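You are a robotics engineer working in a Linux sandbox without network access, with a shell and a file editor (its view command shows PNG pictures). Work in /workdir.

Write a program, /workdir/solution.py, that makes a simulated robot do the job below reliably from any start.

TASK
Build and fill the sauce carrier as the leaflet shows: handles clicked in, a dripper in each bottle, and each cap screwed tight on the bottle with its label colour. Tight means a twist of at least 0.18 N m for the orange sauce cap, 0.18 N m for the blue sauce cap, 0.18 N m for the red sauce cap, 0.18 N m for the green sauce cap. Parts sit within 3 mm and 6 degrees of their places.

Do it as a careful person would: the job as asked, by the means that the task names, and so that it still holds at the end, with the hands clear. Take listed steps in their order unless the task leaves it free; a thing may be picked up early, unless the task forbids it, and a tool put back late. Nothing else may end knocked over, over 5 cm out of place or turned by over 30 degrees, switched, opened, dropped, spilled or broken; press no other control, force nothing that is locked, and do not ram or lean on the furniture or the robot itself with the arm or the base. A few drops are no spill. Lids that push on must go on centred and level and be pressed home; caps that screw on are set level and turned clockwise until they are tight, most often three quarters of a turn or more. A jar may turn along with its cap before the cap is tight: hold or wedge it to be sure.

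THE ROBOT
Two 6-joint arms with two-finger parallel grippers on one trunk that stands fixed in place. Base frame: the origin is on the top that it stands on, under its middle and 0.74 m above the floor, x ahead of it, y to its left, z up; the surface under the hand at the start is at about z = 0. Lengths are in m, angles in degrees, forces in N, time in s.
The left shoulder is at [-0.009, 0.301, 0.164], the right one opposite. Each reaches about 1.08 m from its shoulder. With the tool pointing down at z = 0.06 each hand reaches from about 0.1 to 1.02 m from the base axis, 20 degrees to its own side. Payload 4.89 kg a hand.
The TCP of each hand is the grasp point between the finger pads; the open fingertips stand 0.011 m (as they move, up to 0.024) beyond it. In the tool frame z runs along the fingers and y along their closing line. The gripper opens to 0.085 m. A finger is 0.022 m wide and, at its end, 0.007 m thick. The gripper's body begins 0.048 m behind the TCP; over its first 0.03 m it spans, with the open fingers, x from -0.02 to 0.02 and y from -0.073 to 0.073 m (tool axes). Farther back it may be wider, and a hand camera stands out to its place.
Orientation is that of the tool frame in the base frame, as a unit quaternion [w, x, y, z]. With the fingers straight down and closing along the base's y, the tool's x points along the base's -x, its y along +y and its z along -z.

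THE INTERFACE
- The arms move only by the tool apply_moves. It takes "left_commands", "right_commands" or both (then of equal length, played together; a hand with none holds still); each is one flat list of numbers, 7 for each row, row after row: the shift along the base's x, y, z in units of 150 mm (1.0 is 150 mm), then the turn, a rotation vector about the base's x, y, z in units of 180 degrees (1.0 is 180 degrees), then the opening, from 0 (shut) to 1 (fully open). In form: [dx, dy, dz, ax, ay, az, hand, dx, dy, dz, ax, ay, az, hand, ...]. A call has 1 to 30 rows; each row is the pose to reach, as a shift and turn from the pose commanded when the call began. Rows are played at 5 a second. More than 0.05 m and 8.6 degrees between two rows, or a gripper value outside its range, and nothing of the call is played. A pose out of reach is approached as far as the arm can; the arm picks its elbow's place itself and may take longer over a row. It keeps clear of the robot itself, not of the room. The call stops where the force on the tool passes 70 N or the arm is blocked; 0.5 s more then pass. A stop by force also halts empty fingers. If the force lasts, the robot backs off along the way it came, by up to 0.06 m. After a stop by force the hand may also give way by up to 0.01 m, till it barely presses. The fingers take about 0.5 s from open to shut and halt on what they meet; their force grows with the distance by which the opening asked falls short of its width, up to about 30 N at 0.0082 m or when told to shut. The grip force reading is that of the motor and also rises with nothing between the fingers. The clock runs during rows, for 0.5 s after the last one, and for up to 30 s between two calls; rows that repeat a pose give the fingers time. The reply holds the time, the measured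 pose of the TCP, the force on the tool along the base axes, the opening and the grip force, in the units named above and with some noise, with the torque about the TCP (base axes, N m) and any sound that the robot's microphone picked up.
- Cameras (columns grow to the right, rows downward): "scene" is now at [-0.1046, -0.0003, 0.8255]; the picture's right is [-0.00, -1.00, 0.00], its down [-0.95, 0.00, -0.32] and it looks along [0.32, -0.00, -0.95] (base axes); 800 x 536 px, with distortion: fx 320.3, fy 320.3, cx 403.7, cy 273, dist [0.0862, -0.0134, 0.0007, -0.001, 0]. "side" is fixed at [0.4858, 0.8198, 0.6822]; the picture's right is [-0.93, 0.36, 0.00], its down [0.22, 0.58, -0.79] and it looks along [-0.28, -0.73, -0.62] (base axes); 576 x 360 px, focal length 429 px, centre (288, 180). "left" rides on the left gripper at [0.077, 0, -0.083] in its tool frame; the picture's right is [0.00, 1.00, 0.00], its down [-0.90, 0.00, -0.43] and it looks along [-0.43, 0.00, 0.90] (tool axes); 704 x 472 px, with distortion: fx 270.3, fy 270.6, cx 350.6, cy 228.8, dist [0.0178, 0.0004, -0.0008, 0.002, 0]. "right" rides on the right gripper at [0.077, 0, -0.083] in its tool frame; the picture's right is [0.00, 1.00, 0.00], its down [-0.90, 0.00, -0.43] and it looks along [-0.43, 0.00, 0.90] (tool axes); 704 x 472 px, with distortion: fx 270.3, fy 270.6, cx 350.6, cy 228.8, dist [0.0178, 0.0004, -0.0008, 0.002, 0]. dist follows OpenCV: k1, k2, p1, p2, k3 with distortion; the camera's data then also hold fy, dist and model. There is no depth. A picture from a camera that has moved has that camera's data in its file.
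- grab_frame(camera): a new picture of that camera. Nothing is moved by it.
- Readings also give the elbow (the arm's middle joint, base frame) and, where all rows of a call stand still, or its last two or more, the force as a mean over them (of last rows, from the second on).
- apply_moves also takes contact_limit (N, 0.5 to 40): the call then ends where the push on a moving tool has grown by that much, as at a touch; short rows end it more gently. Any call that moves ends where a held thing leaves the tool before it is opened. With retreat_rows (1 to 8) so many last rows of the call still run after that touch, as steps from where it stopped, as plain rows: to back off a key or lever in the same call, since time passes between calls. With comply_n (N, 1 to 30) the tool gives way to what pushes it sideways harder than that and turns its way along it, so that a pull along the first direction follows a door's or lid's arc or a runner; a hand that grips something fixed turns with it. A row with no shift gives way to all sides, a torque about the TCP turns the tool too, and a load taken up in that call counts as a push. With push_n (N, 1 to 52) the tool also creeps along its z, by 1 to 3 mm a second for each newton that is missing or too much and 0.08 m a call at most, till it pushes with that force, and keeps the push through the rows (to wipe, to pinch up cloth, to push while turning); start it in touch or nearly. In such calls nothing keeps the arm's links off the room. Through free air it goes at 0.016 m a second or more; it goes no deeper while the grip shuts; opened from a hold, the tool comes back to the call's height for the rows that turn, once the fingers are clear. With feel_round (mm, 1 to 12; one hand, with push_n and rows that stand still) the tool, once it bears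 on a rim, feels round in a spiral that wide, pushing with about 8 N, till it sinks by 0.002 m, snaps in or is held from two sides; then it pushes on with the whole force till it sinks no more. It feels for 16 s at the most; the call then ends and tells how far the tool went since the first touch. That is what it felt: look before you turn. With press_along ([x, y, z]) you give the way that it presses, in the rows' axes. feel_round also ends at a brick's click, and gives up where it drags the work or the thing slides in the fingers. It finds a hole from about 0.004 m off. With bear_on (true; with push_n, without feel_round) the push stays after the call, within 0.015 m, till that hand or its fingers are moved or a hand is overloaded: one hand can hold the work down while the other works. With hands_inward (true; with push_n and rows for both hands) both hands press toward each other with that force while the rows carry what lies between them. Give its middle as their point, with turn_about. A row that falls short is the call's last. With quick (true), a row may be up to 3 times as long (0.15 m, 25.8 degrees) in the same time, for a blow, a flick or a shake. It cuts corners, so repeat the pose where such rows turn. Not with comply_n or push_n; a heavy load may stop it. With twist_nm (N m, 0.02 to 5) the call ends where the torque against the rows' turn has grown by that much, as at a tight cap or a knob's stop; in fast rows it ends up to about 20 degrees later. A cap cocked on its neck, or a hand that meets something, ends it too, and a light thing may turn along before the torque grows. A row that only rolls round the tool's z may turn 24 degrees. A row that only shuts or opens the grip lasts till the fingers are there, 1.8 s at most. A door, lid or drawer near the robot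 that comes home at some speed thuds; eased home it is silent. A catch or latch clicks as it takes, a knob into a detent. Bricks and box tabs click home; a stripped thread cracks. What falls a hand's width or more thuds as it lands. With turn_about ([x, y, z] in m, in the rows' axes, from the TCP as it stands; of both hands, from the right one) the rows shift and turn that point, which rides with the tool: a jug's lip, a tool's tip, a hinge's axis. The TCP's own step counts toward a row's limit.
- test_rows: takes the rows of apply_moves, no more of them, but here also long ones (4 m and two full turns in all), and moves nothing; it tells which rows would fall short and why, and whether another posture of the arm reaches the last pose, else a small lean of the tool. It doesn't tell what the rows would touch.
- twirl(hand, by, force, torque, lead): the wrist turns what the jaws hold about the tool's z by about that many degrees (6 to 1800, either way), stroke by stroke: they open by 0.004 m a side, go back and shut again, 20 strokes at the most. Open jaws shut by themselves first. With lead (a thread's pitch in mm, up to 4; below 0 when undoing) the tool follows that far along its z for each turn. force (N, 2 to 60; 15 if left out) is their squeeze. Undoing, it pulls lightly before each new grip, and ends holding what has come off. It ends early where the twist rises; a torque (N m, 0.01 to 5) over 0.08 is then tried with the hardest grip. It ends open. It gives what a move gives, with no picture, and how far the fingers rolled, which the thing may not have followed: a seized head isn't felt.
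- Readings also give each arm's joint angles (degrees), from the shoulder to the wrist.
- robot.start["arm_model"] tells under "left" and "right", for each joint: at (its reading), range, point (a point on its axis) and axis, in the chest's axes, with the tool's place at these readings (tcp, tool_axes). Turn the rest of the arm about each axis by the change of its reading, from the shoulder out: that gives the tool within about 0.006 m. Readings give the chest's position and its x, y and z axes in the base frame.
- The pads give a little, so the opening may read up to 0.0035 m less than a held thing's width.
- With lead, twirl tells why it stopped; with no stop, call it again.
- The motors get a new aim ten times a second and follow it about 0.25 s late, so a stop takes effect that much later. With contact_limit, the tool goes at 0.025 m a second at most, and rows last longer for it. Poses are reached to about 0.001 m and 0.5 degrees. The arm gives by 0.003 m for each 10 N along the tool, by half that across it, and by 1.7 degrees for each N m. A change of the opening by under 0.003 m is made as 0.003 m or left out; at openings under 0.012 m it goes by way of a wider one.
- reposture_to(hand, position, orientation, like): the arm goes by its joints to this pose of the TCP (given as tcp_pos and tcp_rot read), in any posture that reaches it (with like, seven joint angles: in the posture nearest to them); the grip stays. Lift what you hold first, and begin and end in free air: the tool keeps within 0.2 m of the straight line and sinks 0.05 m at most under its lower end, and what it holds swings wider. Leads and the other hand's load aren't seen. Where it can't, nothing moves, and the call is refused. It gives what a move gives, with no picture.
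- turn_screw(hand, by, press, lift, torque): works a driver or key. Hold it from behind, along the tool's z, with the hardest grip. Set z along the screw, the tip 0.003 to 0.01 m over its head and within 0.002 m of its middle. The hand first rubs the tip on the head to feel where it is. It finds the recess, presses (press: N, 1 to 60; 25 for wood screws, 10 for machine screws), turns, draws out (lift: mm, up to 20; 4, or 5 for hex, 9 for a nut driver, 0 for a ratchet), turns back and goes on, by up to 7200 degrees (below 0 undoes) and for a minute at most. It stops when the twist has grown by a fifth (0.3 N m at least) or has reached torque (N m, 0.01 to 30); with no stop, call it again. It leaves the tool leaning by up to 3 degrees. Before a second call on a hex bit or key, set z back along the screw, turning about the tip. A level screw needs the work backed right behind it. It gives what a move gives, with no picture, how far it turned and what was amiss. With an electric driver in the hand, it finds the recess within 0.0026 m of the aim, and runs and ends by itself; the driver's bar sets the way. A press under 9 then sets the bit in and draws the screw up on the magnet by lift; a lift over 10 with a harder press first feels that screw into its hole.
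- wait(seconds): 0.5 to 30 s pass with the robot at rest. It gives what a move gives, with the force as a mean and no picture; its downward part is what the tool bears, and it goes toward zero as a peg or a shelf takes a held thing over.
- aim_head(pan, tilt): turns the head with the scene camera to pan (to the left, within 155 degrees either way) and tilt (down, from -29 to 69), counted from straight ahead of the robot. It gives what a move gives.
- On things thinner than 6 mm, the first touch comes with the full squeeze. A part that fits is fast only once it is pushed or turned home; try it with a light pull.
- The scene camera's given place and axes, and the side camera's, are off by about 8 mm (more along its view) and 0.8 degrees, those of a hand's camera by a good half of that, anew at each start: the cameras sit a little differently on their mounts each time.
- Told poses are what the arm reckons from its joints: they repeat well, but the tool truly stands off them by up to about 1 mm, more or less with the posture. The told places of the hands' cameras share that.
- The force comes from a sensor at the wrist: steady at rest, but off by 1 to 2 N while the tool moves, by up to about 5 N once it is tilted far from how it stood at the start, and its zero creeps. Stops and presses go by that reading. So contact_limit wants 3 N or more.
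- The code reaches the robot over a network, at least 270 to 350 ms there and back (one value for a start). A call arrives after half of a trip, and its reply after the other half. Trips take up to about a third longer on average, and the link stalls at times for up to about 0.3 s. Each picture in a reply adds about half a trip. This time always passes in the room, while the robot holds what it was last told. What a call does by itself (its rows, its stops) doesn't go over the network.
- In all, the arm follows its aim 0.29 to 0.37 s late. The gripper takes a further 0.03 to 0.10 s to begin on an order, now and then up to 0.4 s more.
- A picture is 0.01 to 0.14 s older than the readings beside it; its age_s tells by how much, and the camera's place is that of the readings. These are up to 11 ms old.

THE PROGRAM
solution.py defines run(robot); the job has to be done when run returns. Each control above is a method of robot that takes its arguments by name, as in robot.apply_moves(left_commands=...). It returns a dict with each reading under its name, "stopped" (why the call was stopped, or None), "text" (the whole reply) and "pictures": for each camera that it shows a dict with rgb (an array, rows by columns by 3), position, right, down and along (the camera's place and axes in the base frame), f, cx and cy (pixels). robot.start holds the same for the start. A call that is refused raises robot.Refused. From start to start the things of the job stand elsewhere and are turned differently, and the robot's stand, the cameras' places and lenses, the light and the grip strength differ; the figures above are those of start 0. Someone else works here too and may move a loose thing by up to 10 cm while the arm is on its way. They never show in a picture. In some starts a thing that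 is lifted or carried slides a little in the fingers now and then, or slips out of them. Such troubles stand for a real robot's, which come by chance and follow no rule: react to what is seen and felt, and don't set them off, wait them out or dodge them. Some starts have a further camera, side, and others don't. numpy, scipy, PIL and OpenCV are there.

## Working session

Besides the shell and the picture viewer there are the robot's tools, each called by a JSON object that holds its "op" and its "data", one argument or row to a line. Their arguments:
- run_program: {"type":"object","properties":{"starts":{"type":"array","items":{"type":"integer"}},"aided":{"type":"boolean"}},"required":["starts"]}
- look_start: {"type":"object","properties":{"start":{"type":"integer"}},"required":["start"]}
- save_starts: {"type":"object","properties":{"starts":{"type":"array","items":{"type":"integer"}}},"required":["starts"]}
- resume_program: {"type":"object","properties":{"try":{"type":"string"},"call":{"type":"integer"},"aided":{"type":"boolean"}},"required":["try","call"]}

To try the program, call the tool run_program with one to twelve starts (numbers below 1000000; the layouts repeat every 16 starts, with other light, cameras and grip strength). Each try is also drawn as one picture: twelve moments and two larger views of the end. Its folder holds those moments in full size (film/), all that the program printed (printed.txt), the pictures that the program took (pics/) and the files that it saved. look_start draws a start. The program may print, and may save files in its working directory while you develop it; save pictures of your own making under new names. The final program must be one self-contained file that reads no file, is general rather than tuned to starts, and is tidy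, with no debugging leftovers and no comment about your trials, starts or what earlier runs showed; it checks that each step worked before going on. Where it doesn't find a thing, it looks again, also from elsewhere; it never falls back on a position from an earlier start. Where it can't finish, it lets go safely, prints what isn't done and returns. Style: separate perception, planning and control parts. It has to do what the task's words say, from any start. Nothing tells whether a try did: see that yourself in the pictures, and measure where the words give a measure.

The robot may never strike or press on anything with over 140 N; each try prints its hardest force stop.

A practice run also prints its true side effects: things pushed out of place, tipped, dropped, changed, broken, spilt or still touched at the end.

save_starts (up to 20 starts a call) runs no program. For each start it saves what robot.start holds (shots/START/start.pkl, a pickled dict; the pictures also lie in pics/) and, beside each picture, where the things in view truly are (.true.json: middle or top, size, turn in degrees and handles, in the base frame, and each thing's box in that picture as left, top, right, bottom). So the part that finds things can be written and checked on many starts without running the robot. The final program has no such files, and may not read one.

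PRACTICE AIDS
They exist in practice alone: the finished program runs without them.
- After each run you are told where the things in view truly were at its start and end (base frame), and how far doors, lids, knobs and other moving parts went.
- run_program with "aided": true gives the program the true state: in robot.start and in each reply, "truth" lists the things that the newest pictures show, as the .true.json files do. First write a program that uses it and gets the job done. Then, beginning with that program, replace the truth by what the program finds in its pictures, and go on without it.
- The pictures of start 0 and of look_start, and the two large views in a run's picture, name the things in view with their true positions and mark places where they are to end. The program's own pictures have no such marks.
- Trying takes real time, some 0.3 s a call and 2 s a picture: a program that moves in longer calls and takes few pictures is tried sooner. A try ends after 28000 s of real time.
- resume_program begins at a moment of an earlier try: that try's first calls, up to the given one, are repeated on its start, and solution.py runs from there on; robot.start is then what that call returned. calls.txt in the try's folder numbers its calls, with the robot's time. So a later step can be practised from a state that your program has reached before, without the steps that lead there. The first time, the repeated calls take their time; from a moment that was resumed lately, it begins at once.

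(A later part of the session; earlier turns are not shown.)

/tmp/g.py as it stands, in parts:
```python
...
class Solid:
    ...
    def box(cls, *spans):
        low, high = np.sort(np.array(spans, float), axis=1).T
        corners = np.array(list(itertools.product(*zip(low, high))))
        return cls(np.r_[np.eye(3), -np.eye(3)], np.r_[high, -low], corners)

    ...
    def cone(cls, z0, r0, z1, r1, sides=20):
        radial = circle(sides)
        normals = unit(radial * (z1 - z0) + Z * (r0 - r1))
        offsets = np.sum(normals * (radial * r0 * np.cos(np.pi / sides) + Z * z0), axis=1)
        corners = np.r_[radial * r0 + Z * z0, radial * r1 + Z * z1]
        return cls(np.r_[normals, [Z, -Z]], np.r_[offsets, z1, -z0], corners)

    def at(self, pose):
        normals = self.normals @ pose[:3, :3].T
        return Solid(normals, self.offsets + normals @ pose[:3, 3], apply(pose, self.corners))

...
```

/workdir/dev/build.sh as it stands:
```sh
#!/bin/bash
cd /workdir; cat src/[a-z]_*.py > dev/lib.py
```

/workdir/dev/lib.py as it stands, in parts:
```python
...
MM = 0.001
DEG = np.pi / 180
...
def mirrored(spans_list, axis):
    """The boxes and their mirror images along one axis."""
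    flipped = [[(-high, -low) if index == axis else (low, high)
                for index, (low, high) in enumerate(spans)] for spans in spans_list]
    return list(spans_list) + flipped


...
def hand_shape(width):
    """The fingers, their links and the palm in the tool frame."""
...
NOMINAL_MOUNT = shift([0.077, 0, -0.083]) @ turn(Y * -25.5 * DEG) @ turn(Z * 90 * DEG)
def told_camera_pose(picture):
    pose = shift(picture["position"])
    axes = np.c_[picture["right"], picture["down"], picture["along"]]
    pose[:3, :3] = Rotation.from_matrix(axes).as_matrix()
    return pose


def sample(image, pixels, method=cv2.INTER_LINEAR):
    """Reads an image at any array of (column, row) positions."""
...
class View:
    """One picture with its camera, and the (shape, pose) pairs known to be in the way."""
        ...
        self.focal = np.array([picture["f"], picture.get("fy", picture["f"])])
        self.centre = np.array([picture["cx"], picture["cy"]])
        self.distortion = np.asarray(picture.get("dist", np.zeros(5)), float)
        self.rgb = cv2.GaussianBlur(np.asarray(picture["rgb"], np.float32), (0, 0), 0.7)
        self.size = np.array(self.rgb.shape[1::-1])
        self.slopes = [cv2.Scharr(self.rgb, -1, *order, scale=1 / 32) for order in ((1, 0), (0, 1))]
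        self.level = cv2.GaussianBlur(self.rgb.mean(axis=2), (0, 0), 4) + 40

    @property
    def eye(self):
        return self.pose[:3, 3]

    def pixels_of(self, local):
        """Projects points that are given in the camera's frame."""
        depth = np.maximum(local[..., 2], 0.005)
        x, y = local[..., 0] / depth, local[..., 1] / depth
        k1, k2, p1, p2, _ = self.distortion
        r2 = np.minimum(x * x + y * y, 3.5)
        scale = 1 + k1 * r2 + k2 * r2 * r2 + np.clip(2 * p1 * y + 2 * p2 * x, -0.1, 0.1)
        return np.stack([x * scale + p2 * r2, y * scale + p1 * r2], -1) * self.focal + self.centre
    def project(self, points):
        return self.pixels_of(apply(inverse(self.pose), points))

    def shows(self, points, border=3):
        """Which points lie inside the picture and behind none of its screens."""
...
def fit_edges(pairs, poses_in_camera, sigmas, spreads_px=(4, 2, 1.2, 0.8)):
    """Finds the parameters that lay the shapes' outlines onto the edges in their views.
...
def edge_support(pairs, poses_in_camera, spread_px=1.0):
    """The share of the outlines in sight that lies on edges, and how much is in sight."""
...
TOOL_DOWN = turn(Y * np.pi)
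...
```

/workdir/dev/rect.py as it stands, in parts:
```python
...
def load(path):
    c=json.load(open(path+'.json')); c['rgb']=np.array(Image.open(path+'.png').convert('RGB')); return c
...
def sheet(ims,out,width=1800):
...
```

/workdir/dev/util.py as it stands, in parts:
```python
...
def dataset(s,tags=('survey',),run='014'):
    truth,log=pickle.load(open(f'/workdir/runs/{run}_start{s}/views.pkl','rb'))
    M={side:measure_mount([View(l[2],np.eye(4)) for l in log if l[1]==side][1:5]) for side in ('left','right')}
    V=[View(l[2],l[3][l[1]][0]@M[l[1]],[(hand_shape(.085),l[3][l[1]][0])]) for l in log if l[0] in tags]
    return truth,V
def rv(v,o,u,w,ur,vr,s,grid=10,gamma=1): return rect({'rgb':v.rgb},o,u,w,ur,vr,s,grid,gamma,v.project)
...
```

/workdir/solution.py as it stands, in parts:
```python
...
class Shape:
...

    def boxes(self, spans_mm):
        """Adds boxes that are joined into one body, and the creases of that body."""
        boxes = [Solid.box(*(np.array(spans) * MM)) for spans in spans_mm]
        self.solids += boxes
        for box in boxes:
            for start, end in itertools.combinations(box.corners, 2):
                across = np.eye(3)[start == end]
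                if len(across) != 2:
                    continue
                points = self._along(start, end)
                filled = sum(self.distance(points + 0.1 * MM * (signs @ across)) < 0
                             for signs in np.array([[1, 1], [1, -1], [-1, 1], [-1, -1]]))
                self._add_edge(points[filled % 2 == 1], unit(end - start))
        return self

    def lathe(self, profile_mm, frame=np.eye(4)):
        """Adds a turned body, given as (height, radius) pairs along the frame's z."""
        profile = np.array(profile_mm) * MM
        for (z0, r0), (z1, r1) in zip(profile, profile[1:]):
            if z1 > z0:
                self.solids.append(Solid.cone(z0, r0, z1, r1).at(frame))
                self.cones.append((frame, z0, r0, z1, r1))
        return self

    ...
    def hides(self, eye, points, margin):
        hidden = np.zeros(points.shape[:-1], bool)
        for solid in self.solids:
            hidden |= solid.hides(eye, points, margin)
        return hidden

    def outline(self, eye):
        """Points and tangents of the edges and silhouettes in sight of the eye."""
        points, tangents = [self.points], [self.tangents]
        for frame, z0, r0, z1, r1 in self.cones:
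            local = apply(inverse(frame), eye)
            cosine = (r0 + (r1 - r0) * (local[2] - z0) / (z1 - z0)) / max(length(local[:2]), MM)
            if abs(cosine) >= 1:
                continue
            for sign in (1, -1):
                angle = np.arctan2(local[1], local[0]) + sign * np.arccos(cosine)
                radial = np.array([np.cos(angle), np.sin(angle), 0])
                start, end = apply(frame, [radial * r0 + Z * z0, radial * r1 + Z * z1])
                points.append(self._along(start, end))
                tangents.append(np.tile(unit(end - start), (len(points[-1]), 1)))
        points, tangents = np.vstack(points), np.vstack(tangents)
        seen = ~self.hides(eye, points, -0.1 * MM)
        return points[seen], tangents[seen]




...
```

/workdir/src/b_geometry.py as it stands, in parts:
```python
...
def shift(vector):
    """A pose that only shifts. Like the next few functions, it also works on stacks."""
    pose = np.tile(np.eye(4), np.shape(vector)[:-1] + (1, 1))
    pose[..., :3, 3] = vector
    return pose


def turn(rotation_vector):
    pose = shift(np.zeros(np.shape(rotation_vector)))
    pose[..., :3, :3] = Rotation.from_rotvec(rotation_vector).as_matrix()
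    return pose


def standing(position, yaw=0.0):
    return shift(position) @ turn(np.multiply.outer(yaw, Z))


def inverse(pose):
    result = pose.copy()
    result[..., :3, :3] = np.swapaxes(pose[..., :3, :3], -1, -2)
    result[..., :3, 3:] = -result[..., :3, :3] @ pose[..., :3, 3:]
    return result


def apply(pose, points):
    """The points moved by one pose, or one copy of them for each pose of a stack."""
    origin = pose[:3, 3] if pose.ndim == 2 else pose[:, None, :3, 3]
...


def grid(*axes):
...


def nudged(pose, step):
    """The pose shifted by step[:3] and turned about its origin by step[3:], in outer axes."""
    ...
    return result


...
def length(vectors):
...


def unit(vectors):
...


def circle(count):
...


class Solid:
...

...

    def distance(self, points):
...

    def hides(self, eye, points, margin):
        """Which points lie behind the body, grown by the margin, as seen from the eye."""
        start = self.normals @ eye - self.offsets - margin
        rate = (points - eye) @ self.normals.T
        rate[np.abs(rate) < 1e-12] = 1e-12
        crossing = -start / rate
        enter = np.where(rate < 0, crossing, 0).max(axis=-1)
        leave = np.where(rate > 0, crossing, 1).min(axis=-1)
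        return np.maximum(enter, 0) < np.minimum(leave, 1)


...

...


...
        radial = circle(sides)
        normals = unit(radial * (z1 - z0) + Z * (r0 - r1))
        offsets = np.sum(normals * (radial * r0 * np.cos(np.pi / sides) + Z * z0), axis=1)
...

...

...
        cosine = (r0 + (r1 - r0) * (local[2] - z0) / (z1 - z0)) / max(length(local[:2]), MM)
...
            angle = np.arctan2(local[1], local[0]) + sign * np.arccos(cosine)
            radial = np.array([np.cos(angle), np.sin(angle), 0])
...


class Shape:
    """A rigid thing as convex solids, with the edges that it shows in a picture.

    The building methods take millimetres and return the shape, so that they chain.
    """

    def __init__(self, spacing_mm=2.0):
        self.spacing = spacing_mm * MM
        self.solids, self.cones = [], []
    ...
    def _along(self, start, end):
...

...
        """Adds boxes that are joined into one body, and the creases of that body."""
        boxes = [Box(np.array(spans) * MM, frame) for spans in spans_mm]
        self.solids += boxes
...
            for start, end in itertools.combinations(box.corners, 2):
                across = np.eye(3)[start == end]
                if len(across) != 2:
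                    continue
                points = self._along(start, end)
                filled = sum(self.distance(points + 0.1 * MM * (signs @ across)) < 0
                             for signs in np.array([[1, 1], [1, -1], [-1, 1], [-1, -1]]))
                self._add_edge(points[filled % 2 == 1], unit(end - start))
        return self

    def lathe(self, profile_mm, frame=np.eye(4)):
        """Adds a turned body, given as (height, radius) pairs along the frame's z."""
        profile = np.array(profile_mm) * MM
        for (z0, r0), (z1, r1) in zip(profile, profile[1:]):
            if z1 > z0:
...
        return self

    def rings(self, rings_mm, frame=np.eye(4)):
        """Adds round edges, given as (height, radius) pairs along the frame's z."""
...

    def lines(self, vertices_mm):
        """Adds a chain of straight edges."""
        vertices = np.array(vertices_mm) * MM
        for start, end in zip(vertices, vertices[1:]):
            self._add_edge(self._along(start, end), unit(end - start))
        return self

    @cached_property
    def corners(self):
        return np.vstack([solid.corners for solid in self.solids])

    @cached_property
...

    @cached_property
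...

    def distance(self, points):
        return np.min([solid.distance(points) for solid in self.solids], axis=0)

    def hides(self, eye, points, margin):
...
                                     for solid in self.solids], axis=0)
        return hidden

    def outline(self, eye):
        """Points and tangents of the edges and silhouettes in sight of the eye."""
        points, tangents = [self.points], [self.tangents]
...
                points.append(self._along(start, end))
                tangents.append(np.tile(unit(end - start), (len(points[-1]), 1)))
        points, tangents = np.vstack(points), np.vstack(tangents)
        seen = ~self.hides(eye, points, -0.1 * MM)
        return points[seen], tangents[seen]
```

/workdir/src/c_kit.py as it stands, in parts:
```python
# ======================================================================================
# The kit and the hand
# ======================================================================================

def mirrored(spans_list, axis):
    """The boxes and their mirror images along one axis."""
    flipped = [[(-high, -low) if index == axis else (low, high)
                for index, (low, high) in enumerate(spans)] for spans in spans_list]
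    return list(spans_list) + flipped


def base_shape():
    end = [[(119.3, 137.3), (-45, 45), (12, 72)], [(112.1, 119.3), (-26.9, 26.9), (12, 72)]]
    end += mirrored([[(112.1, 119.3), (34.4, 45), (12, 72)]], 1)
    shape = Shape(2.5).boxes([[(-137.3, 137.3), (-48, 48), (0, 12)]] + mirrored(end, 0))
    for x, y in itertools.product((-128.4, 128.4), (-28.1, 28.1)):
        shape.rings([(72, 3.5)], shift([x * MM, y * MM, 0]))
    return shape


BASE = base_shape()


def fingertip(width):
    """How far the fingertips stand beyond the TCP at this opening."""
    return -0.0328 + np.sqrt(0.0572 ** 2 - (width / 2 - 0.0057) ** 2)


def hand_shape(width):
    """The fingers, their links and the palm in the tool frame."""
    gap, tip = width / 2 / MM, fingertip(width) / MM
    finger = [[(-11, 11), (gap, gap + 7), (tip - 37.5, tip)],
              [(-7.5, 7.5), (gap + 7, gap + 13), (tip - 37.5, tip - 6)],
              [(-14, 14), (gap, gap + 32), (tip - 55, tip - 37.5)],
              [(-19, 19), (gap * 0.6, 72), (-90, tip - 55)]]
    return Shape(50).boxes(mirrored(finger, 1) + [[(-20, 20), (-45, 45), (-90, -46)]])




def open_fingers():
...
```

View /workdir/pics/m1.png

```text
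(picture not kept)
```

```bash
cd /workdir
python3 - <<'E'
s=open('src/b_geometry.py').read()
a=s.index('class Solid'); b=s.index('    def hides(self, eye, points, margin):')
s=s[:a]+'''class Solid:
    """A convex body with flat faces: all points p with normals @ p <= offsets."""

    def __init__(self, normals, offsets, corners, frame):
        self.back, self.corners = inverse(frame), apply(frame, corners)
        self.normals = normals @ frame[:3, :3].T
        self.offsets = offsets + self.normals @ frame[:3, 3]

    def distance(self, points):
        beyond = self.beyond(apply(self.back, points))
        return length(np.maximum(beyond, 0)) + np.minimum(beyond.max(axis=-1), 0)

'''+s[b:]
s=s.replace('''class Shape:''','''class Box(Solid):
    def __init__(self, spans, frame):
        self.low, self.high = np.sort(spans, axis=1).T
        super().__init__(np.r_[np.eye(3), -np.eye(3)], np.r_[self.high, -self.low], grid(*spans), frame)

    def beyond(self, local):
        return np.maximum(self.low - local, local - self.high)


class Cone(Solid):
    def __init__(self, z0, r0, z1, r1, frame, sides=24):
        self.heights, self.radii, self.frame = (z0, z1), (r0, r1), frame
        radial = circle(sides)
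        normals = unit(radial * (z1 - z0) + Z * (r0 - r1))
        offsets = np.sum(normals * (radial * r0 * np.cos(np.pi / sides) + Z * z0), axis=1)
        super().__init__(np.r_[normals, [Z, -Z]], np.r_[offsets, z1, -z0],
                         np.r_[radial * r0 + Z * z0, radial * r1 + Z * z1], frame)

    def beyond(self, local):
        height = local[..., 2]
        return np.stack([length(local[..., :2]) - np.interp(height, self.heights, self.radii),
                         np.maximum(self.heights[0] - height, height - self.heights[1])], axis=-1)

    def silhouettes(self, eye):
        (z0, z1), (r0, r1), local = self.heights, self.radii, apply(self.back, eye)
        cosine = (r0 + (r1 - r0) * (local[2] - z0) / (z1 - z0)) / max(length(local[:2]), MM)
        for sign in (1, -1) if abs(cosine) < 1 else ():
            angle = np.arctan2(local[1], local[0]) + sign * np.arccos(cosine)
            radial = np.array([np.cos(angle), np.sin(angle), 0])
            yield apply(self.frame, [radial * r0 + Z * z0, radial * r1 + Z * z1])


class Shape:''')
s=s.replace("def boxes(self, spans_mm):","def boxes(self, spans_mm, frame=np.eye(4), creases=True):")
s=s.replace("Solid.box(*(np.array(spans) * MM))","Box(np.array(spans) * MM, frame)").replace("        for box in boxes:\n","        for box in boxes if creases else ():\n")
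s=s.replace('''                self.solids.append(Solid.cone(z0, r0, z1, r1).at(frame))
                self.cones.append((frame, z0, r0, z1, r1))
''','''                self.cones.append(Cone(z0, r0, z1, r1, frame))
                self.solids.append(self.cones[-1])
''')
a=s.index('        for frame, z0, r0, z1, r1 in self.cones:'); b=s.index('                points.append(self._along(start, end))')
s=s[:a]+'''        for cone in self.cones:
            for start, end in cone.silhouettes(eye):
'''+s[b:]
s=s.replace('''    @property
    def corners(self):
        return np.vstack([solid.corners for solid in self.solids])
''','''    @cached_property
    def corners(self):
        return np.vstack([solid.corners for solid in self.solids])

    @cached_property
    def bounds(self):
        return Box(np.c_[self.corners.min(axis=0), self.corners.max(axis=0)], np.eye(4))

    @cached_property
    def middle(self):
        return (self.bounds.low + self.bounds.high) / 2
''')
s=s.replace('''        hidden = np.zeros(points.shape[:-1], bool)
        for solid in self.solids:
            hidden |= solid.hides(eye, points, margin)
        return hidden
''','''        if not self.solids:
            return np.zeros(len(points), bool)
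        hidden = self.bounds.hides(eye, points, margin)
        if hidden.any():
            hidden[hidden] = np.any([solid.hides(eye, points[hidden], margin)
                                     for solid in self.solids], axis=0)
        return hidden
''')
open('src/b_geometry.py','w').write(s)
E
dev/build.sh; cat >> dev/util.py <<'E'
import json
from PIL import Image
MOUNTS=pickle.load(open('/workdir/dev/mounts.pkl','rb'))
def pic3(run,name,width=None):
    f=glob.glob(f'/workdir/runs/{run}_start3/pics/{name}_*.json')[0]; c=json.load(open(f)); c['rgb']=np.array(Image.open(f[:-4]+'png').convert('RGB'))
    side='left' if 'left' in f else 'right'
    T=shift(-np.array({'left':[1.23,-.43,-.25],'right':[.36,-.19,-.08]}[side])*MM)@told_camera_pose(c)@inverse(NOMINAL_MOUNT)
    v=View(c,T@MOUNTS[3,side],[(hand_shape(width),T)] if width is not None else []); v.tool=T; return v
E
python3 - <<'E'
import sys; sys.path.insert(0,'dev')
from util import *
np.set_printoptions(precision=0)
for run in ('004','007'):
    print(run,' '.join('%s%s'%(f.split('/')[-1][:5],pic3(run,f.split('/')[-1][:3]).tool[:3,3]*1000) for f in sorted(glob.glob(f'runs/{run}_start3/pics/*t.json')) if int(f.split('/')[-1][:3])>(85 if run=='004' else 130)).replace('.',''))
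E
```

```text
004 086_r[330 119 230] 101_r[300 -60  42] 103_r[300 -60  43] 108_l[330 120 220] 109_r[329  40 280] 112_l[330 120 220] 114_l[330 120 220] 116_l[330 120 220] 127_r[ 370 -130   38] 129_r[ 370 -130   38] 134_l[330 120 220] 135_r[329  39 280] 137_l[330 120 220] 140_l[330 120 220] 142_l[330 120 220] 152_r[ 370 -210  145] 155_r[ 370 -211  146] 159_l[330 120 220] 160_r[329  40 330] 163_l[330 120 220]
007 134_r[ 440 -209  151] 138_r[328 171 320] 142_r[328 172 220] 147_r[329 171 219] 154_r[ 370 -209  151] 157_r[341  58 320] 162_r[341  58 220] 166_r[340  58 219] 174_r[300 -59  40] 179_r[322 228 210] 181_r[322 228 194] 186_r[322 228 221] 194_r[370 -60  40] 201_r[328 171 210] 205_r[328 171 193] 211_r[328 171 221] 217_r[439 -60  40] 222_r[341  58 210] 226_r[341  58 194] 231_r[341  58 221] 239_r[ 370 -130   40] 246_r[322 228 220] 250_r[321 228 207]
```

```bash
cd /workdir; python3 - <<'E' 2>/dev/null
import sys; sys.path.insert(0,'dev')
from util import *
ims=[rv(pic3('004','108'),[.3292,.04,.28-.0385],X,Z,(-18,18),(-6,30),11,5),
     rv(pic3('004','159'),[.3292,.04,.33-.1415],X,Z,(-30,30),(-5,150),5,10),
     rv(pic3('012','355'),[.255,.39,.004],-Y,Z,(-38,38),(-2,80),5,5)]
for n in ('179','181','186','250'):
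    ims.append(cv2.resize(pic3('007',n).rgb[150:350,270:450].astype(np.uint8),None,fx=2.2,fy=2.2,interpolation=cv2.INTER_CUBIC))
sheet([ims[1],np.vstack([ims[0][:,:380],ims[2]]),np.vstack(ims[3:5]),np.vstack(ims[5:7])],'m1',1900)
E
```

```text
(no output)
```

View /workdir/pics/m1.png

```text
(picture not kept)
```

```bash
cd /workdir; cat > dev/dims3.py <<'E'
from util import *
def along(a,b):
    z=unit(np.subtract(b,a)*1.0); return shift(np.array(a)*MM)@turn(X*-np.arctan2(z[1],z[2]))
def handle(y=28.1,r=2.7,bend=12,zt=66.5,R=7.5,L=16):
    s=Shape(2).lathe([(-L,R),(L,R)],along((0,0,zt),(0,1,zt))).rings([(-L,R),(L,R)],along((0,0,zt),(0,1,zt)))
    for sg in(1,-1):
        P=[(0,sg*y,0)]+[(0,sg*(y-bend+bend*np.cos(a)),zt-bend+bend*np.sin(a)) for a in np.radians([0,30,60,90])]
        for a,b in zip(P,P[1:]): s.lathe([(0,r),(length(np.subtract(b,a)),r)],along(a,b))
    return s
def bottle(r0=22.6,rw=21.6,r1=23,z1=58,z2=83,r2=18.5,rn=10.7,zn=120,rt=11.2,rb=7.5,zr=130):
    return Shape(2).lathe([(0,r0),(18,r0),(42,rw),(z1,r1),(z2,r1),(100,r2),(zn,rn),(zr,rn),(zr,rt),(142,rt)]).rings([(0,r0),(z2,r1),(142,rt),(142,rb)])
def dripper(z1=9,z2=12,rf=10,rn=6.25,rd=1.7,h=22):
    return Shape(1).lathe([(0,6.75),(z1,6.75),(z1,rf),(z2,rf),(z2,rn),(h,rn)]).rings([(z1,rf),(z2,rf),(h,rn),(h,rd)])
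def cap(r=14.85,h=31,rt=14.85):
    return Shape(1.5).lathe([(0,r),(h,rt)]).rings([(0,r),(h,rt)])
def slat(L=118,n=3.5,d=25,t=3):
    xs=[-L,-57-n,-57+n,-n,n,57-n,57+n,L]
    return Shape(2.5).boxes([[(-L,L),(-t,t),(0,55-d)]]+[[(a,b),(-t,t),(0,55)] for a,b in zip(xs[::2],xs[1::2])])
def divider(L=40,t=2.5,a=26.5,z=30,hx=34.5,hz=20):
    return Shape(2).boxes([[(-L,L),(-t,t),(z,56)],[(-a,a),(-t,t),(0,56)]]+mirrored([[(hx,L),(-t,t),(hz,56)]],0))
def tray(s,a,b,h,c=14):
    for sg in(1,-1): s.lines([(sg*a,c-b,h),(sg*a,b-c,h)]).lines([(c-a,sg*b,h),(a-c,sg*b,h)])
    return s
def white(a=149,b=121,h=12): return tray(Shape(5),a,b,h)
def blue(a=149,b=133,h=12,s0=50,s1=131,sy=125,sh=18,d0=-11,d1=12,dy=119,dh=18,h0=-96,h1=-64,hy=110,hh=22):
    return tray(Shape(5),a,b,h).boxes([[(s0,s1),(-sy,sy),(4,sh)],[(d0,d1),(-dy,dy),(4,dh)],[(h0,h1),(-hy,hy),(4,hh)]])
import inspect
def tune(f,obs,step,fixed=(),sig=(1.5,1.5,.3,0,0,.5)):
    p={k:v.default for k,v in inspect.signature(f).parameters.items() if k not in fixed}
    for it,(st,sp) in enumerate(((step,1.6),(step/2,1.1),(step/4,.8))):
        sh=f(**p)
        obs=[(V,nudged(P,fit_edges([(v,sh) for v in V],lambda d:[inverse(v.pose)@nudged(P,d) for v in V],np.array(sig)*U))) for V,P in obs]
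        def sc(q):
            sh=f(**q); return edge_support([(v,sh) for V,P in obs for v in V],[inverse(v.pose)@P for V,P in obs for v in V],sp)[0]
        for k in p: p[k]=max((p[k]+st*i for i in(0,-1,1,-2,2)),key=lambda x:sc({**p,k:x})-0.001*abs(x-p[k])/st)
    print(f.__name__,{k:round(v,2) for k,v in p.items()},'%.2f'%sc(p),obs[0][1][:3,3]*1000,flush=True)
S=lambda x,y,z,a=0:standing([x,y,z],a*DEG)
D={s:dataset(s)[1] for s in(3,14)}; D8=dataset(8)[1]
G=[(D[3],0),(D[14],0),(D8,.1)]
P=lambda r,n,w:pic3(r,n,w)
if sys.argv[1]=='0':
  tune(white,[(V[3:],S(.335,-.135+d,0)) for V,d in G],1.5)
  tune(blue,[(V[:3],S(.335,.45+d,0)) for V,d in G[:2]]+[([P('012','353',.08),P('012','360',.06),P('012','366',.06)],S(.335,.45,0))],1.5)
  tune(slat,[(V[:3],S(x,.45+d,.004,90)) for V,d in G for x in(.397,)],.6,('t',))
  tune(divider,[(V[:3],S(.335,y+d,.004,90)) for V,d in G for y in(.362,.45)],.6,('t','L'))
else:
  a=P('012','366',.06); tune(handle,[([P('012','353',.08),P('012','355',.08)],S(.255,.39,.004)),([a],a.tool@TOOL_DOWN@shift([0,0,-.0637]))],.5)
  tune(bottle,[(V[4:],S(x,-.21+d,.004)) for V,d in G[:2] for x in(.37,.3)]+[([P('007','166',.047)],S(.341,.058,.012)),([P('007','201',.0125)],S(.329,.172,.012)),([P('004','152',.05)],S(.37,-.21,.004))],.5,sig=(1.5,1.5,.3,0,0,0))
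  tune(dripper,[([P('007','186',.034)],S(.322,.228,.145)),([P('007','211',.034)],S(.329,.172,.145)),([P('004','101',.05)],S(.3,-.06,.004)),([P('007','179',.0125)],S(.322,.228,.1745))]+[(V[4:],S(.37,-.06+d,.004)) for V,d in G],.4,sig=(1.5,1.5,.3,0,0,0))
  tune(cap,[([P('007','250',.03)],S(.3212,.228,.171)),([P('004','127',.05)],S(.37,-.135,.004))]+[(V[4:],S(x,-.135+d,.004)) for V,d in G for x in(.3,.44)],.4,sig=(1.5,1.5,.3,0,0,0))
E
export OMP_NUM_THREADS=1; python3 dev/dims3.py 0 & python3 dev/dims3.py 1; wait
```

```text
white {'a': 149.0, 'b': 120.25, 'h': 12.0} 0.70 [ 336.05 -135.08   -0.71]
handle {'y': 28.1, 'r': 2.95, 'bend': 11.5, 'zt': 66.5, 'R': 7.38, 'L': 15.75} 0.70 [253.01 390.5    3.61]
bottle {'r0': 22.6, 'rw': 21.6, 'r1': 23.25, 'z1': 58.0, 'z2': 81.5, 'r2': 17.5, 'rn': 9.45, 'zn': 120.0, 'rt': 10.7, 'rb': 7.38, 'zr': 130.0} 0.61 [ 369.5  -209.87    4.14]
blue {'a': 147.12, 'b': 133.0, 'h': 10.5, 's0': 50.0, 's1': 131.75, 'sy': 126.5, 'sh': 17.25, 'd0': -11.75, 'd1': 12.0, 'dy': 120.5, 'dh': 16.5, 'h0': -94.5, 'h1': -64.38, 'hy': 110.0, 'hh': 20.12} 0.72 [334.99 449.18   1.72]
dripper {'z1': 9.5, 'z2': 12.0, 'rf': 10.2, 'rn': 6.05, 'rd': 1.7, 'h': 21.8} 0.39 [321.79 226.63 145.07]
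slat {'L': 117.7, 'n': 3.65, 'd': 25.0} 0.68 [397.26 450.19   3.15]
cap {'r': 14.45, 'h': 30.3, 'rt': 14.55} 0.69 [318.9  227.93 169.93]
divider {'a': 26.5, 'z': 30.0, 'hx': 33.9, 'hz': 20.0} 0.67 [334.96 362.31   3.36]
```

```bash
cd /workdir; python3 - <<'E'
s=open('src/c_kit.py').read()
hand=s[s.index('def fingertip'):]
new='''

# ======================================================================================
# The kit and the hand
# ======================================================================================

def mirrored(spans_list, axis):
    """The boxes and their mirror images along one axis."""
    flipped = [[(-high, -low) if index == axis else (low, high)
                for index, (low, high) in enumerate(spans)] for spans in spans_list]
    return list(spans_list) + flipped


def base_shape():
    end = [[(119.3, 137.3), (-45, 45), (12, 72)], [(112.1, 119.3), (-26.9, 26.9), (12, 72)]]
    end += mirrored([[(112.1, 119.3), (34.4, 45), (12, 72)]], 1)
    shape = Shape(2.5).boxes([[(-137.3, 137.3), (-48, 48), (0, 12)]] + mirrored(end, 0))
    for hole in grid((-128.4, 128.4), (-28.1, 28.1), [0]):
        shape.rings([(72, 3.5)], shift(hole * MM))
    return shape


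def slat_shape():
    teeth = mirrored([[(3.6, 53.4), (-3, 3), (0, 55)], [(60.6, 118), (-3, 3), (0, 55)]], 0)
    return Shape(2.5).boxes([[(-118, 118), (-3, 3), (0, 30)]] + teeth)


def divider_shape():
    hooks = mirrored([[(34.3, 40), (-2.5, 2.5), (20, 30)]], 0)
    return Shape().boxes([[(-40, 40), (-2.5, 2.5), (30, 56)],
                          [(-26.5, 26.5), (-2.5, 2.5), (0, 30)]] + hooks)


def handle_shape():
    grip, across = [(-15.8, 7.4), (15.8, 7.4)], shift(66.5 * MM * Z) @ turn(X * 90 * DEG)
    shape = Shape().lathe(grip, across).rings(grip, across)
    wire = np.array([(0, 28.1, 0), (0, 28.1, 55), (0, 26.6, 60.8), (0, 22.4, 65), (0, 16, 66.5)])
    for half in wire, wire * [1, -1, 1]:
        for start, step in zip(half, np.diff(half, axis=0)):
            frame = shift(start * MM) @ turn(-X * np.arctan2(step[1], step[2]))
            shape.lathe([(0, 2.9), (length(step), 2.9)], frame)
    return shape


def bottle_shape():
    profile = [(0, 22.6), (18, 22.6), (42, 21.6), (58, 23.2), (82, 23.2), (100, 17.8),
               (120, 10), (130, 10), (130, 10.9), (142, 10.9)]
    return Shape().lathe(profile).rings([(0, 22.6), (82, 23.2), (142, 10.9), (142, 7.4)])


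def dripper_shape():
    profile = [(0, 6.75), (9.3, 6.75), (9.3, 10.1), (12, 10.1), (12, 6.15), (22, 6.15)]
    return Shape(1).lathe(profile).rings([(0, 6.75), (12, 10.1), (22, 6.15), (22, 1.7)])


def cap_shape():
    profile = [(0, 14.65), (30, 14.65)]
    return Shape(1.5).lathe(profile).rings(profile)


def tray_shape(half_x, half_y, racks=()):
    shape = Shape(5).boxes(racks)
    floor = [[(-half_x, half_x), (-half_y, half_y), (0, 4)]]
    rims = mirrored([[(half_x - 7, half_x), (-half_y, half_y), (4, 12)]], 0)
    rims += mirrored([[(-half_x, half_x), (half_y - 7, half_y), (4, 12)]], 1)
    for x, y in (half_x, half_y), (-half_x, -half_y):
        shape.lines([(x, -0.88 * y, 12), (x, 0.88 * y, 12)])
        shape.lines([(-0.9 * x, y, 12), (0.9 * x, y, 12)])
    return shape.boxes(floor + rims, creases=False)


def leaflet_shape():
    """The leaning sheet, with its origin in the middle of its lower edge."""
    shape = Shape(6).lines([(150, -214, 260), (0, -214, 0), (0, 214, 0), (150, 214, 260)])
    return shape.boxes([[(0, 10), (-214, 214), (0, 305)]], turn(Y * 30 * DEG), creases=False)


@dataclass(frozen=True)
class Pinch:
    """A place on a part where the fingers can hold it, in millimetres and degrees."""
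    point: tuple
    closing: tuple
    width: float
    bite: float
    pitches: tuple
    offsets: tuple = (0,)
    cost: float = 0.0


@dataclass(eq=False)
class Kind:
    """What things of one sort have in common.

    `skin` lists points of the surface (mm) that show one of the `colours`. `rests` are the
    turns (degrees) from upright in which it can lie, and `spins` the turns about its own z
    that change nothing.
    """
    name: str
    count: int
    shape: Shape
    colours: tuple
    skin: np.ndarray
    rests: tuple = ((0, 0, 0),)
    spins: tuple = (0, 180)
    pinches: tuple = ()

    @property
    def is_round(self):
        return len(self.spins) > 2

    @cached_property
    def resting_poses(self):
        """One pose for each way of lying, on a floor at z = 0 with the middle over the origin."""
        turns = turn(np.array(self.rests) * DEG) @ shift(-self.shape.middle)
        return shift(-apply(turns, self.shape.corners).min(axis=1) * Z) @ turns


def band(radius, *heights):
    return np.vstack([circle(12) * radius + Z * height for height in heights])


ANY_SPIN = tuple(range(0, 360, 15))
SAUCES = ("orange", "blue", "red", "green")
RACKS = [[(50, 131.5), (-126, 126), (4, 18.5)], [(-12, 12), (-120, 120), (4, 18)],
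         [(-95, -64.5), (-110, 110), (4, 22)]]
TRAY_FLOOR = 4 * MM

LEAFLET = Kind("leaflet", 1, leaflet_shape(), ("white",),
               apply(turn(Y * 30 * DEG), grid([0], np.linspace(-205, 205, 7), (5, 90, 180))),
               spins=(0,))
BLUE_TRAY = Kind("blue tray", 1, tray_shape(147.5, 133, RACKS), ("slate",),
                 grid((-130, -115, -45, -30, 30), np.linspace(-110, 110, 6), [4]), spins=(0,))
WHITE_TRAY = Kind("white tray", 1, tray_shape(149, 120.5), ("white",),
                  grid(np.linspace(-130, 130, 6), np.linspace(-105, 105, 5), [4]))
BASE = Kind("base", 1, base_shape(), ("walnut",),
            np.r_[grid((-90, -30, 30, 90), (-25, 25), [12]), grid((-128, 128), (-40, 0, 40), [72])],
            pinches=(Pinch((124.7, 0, 60), (1, 0, 0), 25.2, 16, (0, 20, -20)),))
SLAT = Kind("slat", 2, slat_shape(), ("wood",),
            grid((-105, -80, -30, 30, 80, 105), (-3, 3), (35, 45, 55)),
            rests=((0, 0, 0), (90, 0, 0)),
            pinches=(Pinch((0, 0, 43), (0, 1, 0), 6, 16, (0, 15, -15, 30, -30)),))
DIVIDER = Kind("divider", 3, divider_shape(), ("wood",), grid((-30, 0, 30), (-2.5, 2.5), (36, 46, 56)),
               rests=((0, 0, 0), (90, 0, 0)),
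               pinches=(Pinch((0, 0, 46), (0, 1, 0), 5, 10, (0, 15, -15, 30, -30)),))
HANDLE = Kind("handle", 2, handle_shape(), ("red",),
              apply(turn(X * 90 * DEG), band(7.4, -11, 0, 11)) + 66.5 * Z,
              rests=((0, 0, 0), (0, 86, 0)),
              pinches=(Pinch((0, 0, 53), (0, 1, 0), 62, 8, (0, 15, -15, 30, -30, 45, -45)),))
BOTTLE = Kind("bottle", 4, bottle_shape(), ("orange", "white", "red", "green"),
              np.r_[band(22.6, 12, 40), band(19.8, 94), band(15.6, 106)],
              rests=((0, 0, 0), (0, 90, 0)), spins=ANY_SPIN,
              pinches=(Pinch((0, 0, 135), (0, 1, 0), 22.4, 13, (0, 15, -15, 30, -30)),))
DRIPPER = Kind("dripper", 4, dripper_shape(), ("white",), np.r_[band(8.2, 12), band(6.2, 18, 22)],
               rests=((0, 0, 0), (0, 108, 0), (0, 70, 0)), spins=ANY_SPIN,
               pinches=(Pinch((0, 0, 18), (0, 1, 0), 12.5, 5, (0,)),))
CAP = Kind("cap", 4, cap_shape(), SAUCES, np.r_[band(14.7, 8, 22), band(9, 30)],
           rests=((0, 0, 0), (0, 90, 0)), spins=ANY_SPIN,
           pinches=(Pinch((0, 0, 20), (0, 1, 0), 29.7, 10, (0,)),))
KINDS = (LEAFLET, BLUE_TRAY, WHITE_TRAY, BASE, BOTTLE, CAP, HANDLE, SLAT, DIVIDER, DRIPPER)


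@dataclass(eq=False)
class Thing:
    kind: Kind
    pose: np.ndarray
    colour: str = ""

    @property
    def middle(self):
        return apply(self.pose, self.kind.shape.middle)


'''
open('src/c_kit.py','w').write(new+hand)
E
dev/build.sh; cat >> dev/util.py <<'E'
def true_things(truth,caps=True):
    out=[]
    for t in truth:
        n=t['name']; k=[K for w,K in(('base',BASE),('slat',SLAT),('divider',DIVIDER),('handle',HANDLE),('bottle',BOTTLE),('dripper',DRIPPER),(' cap',CAP)) if w in n]
        if not k: continue
        k=k[0]; c=[c for w,c in(('comeback','orange'),('ranch','white'),('pepper','red'),('green','green'),('orange','orange'),('blue','blue'),('red ','red')) if w in n]
        P=standing(t['centre'],t['yaw']*DEG)@shift(-k.shape.middle)
        th=Thing(k,P,c[0] if c else k.colours[0]); th.tilt=t.get('tilt',0); out.append(th)
    b=[t for t in out if t.kind is BOTTLE and t.colour=='green']
    if caps and b:
        for dx,c in((-.07,'green'),(0,'orange'),(.07,'red')):
            th=Thing(CAP,shift([dx,.075,0])@b[0].pose,c); th.tilt=0; out.append(th)
    return out
E
python3 - <<'E'
import sys; sys.path.insert(0,'dev')
from util import *
import collections
st=collections.defaultdict(list)
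for s in (3,0,2,8,9,14):
    truth,V=dataset(s,('survey','start')); T=true_things(truth)
    d=[t for t in T if t.kind is DIVIDER][1].middle
    T+=[Thing(BLUE_TRAY,shift([d[0],d[1],0])),Thing(WHITE_TRAY,shift([d[0],d[1]-.585,0])),Thing(LEAFLET,shift([d[0]+.17,d[1]-.3,0]))]
    for v in V:
        hsv=cv2.cvtColor(v.rgb/255,cv2.COLOR_RGB2HSV); hs=v.screens
        for t in T:
            v.screens=hs+[(o.kind.shape,o.pose) for o in T if o is not t]
            p=t.kind.skin*MM; p=p[~t.kind.shape.hides(apply(inverse(t.pose),v.eye),p,-.3*MM)]; p=apply(t.pose,p); p=p[v.shows(p)]
            if len(p)>5 and length(t.middle-v.eye)<.6:
                c=sample(hsv,v.project(p),cv2.INTER_NEAREST); c[:,0]=(c[:,0]+60)%360-60; c[:,2]/=np.percentile(hsv[::4,::4,2],70); st[t.kind.name,t.colour].append(np.median(c,0))
for k in sorted(st):
    a=np.percentile(st[k],[0,10,50,90,100],axis=0); print(k,len(st[k]),'H',a[:,0].round(),'S',a[:,1],'V',a[:,2])
E
```

```text
('base', 'walnut') 33 H [14. 19. 24. 25. 26.] S [0.21 0.28 0.35 0.43 0.47] V [0.54 0.56 0.63 0.7  0.77]
('blue tray', '') 28 H [184. 190. 205. 215. 216.] S [0.05 0.06 0.13 0.21 0.27] V [0.72 0.85 0.97 1.05 1.14]
('bottle', 'green') 32 H [47. 48. 57. 69. 69.] S [0.19 0.22 0.38 0.51 0.54] V [0.57 0.65 0.79 0.86 0.89]
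('bottle', 'orange') 30 H [24. 26. 28. 30. 33.] S [0.22 0.3  0.44 0.57 0.64] V [0.77 0.83 1.   1.05 1.13]
('bottle', 'red') 16 H [15. 16. 18. 29. 34.] S [0.22 0.36 0.7  0.81 0.83] V [0.35 0.7  0.87 1.04 1.09]
('bottle', 'white') 34 H [36. 36. 40. 56. 57.] S [0.07 0.09 0.21 0.25 0.28] V [0.8  0.87 0.99 1.04 1.07]
('cap', 'green') 28 H [ 93.  96. 106. 130. 138.] S [0.29 0.31 0.35 0.44 0.48] V [0.52 0.71 0.86 0.93 1.  ]
('cap', 'orange') 42 H [22. 23. 25. 27. 28.] S [0.43 0.54 0.66 0.76 0.77] V [0.85 0.89 1.19 1.29 1.37]
('cap', 'red') 46 H [ 3.  4.  6.  8. 10.] S [0.5  0.57 0.69 0.74 0.77] V [0.71 0.85 0.99 1.12 1.21]
('divider', 'wood') 78 H [30. 31. 33. 36. 37.] S [0.36 0.38 0.46 0.51 0.55] V [0.79 0.85 0.94 1.1  1.24]
('dripper', 'white') 142 H [ 24.  37.  43. 194. 202.] S [0.02 0.03 0.09 0.13 0.18] V [0.71 1.08 1.18 1.32 1.47]
('handle', 'red') 31 H [ 1.  2.  4.  7. 10.] S [0.56 0.6  0.65 0.7  0.73] V [0.63 0.79 0.91 1.   1.02]
('leaflet', '') 52 H [ 26.  35.  39. 102. 130.] S [0.02 0.02 0.14 0.18 0.19] V [0.89 0.97 1.07 1.2  1.31]
('slat', 'wood') 60 H [25. 28. 29. 30. 31.] S [0.53 0.57 0.64 0.69 0.72] V [0.71 0.76 0.84 0.9  0.94]
('white tray', '') 42 H [ 39.  41.  48. 115. 141.] S [0.01 0.03 0.13 0.17 0.21] V [1.   1.2  1.25 1.37 1.41]
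```

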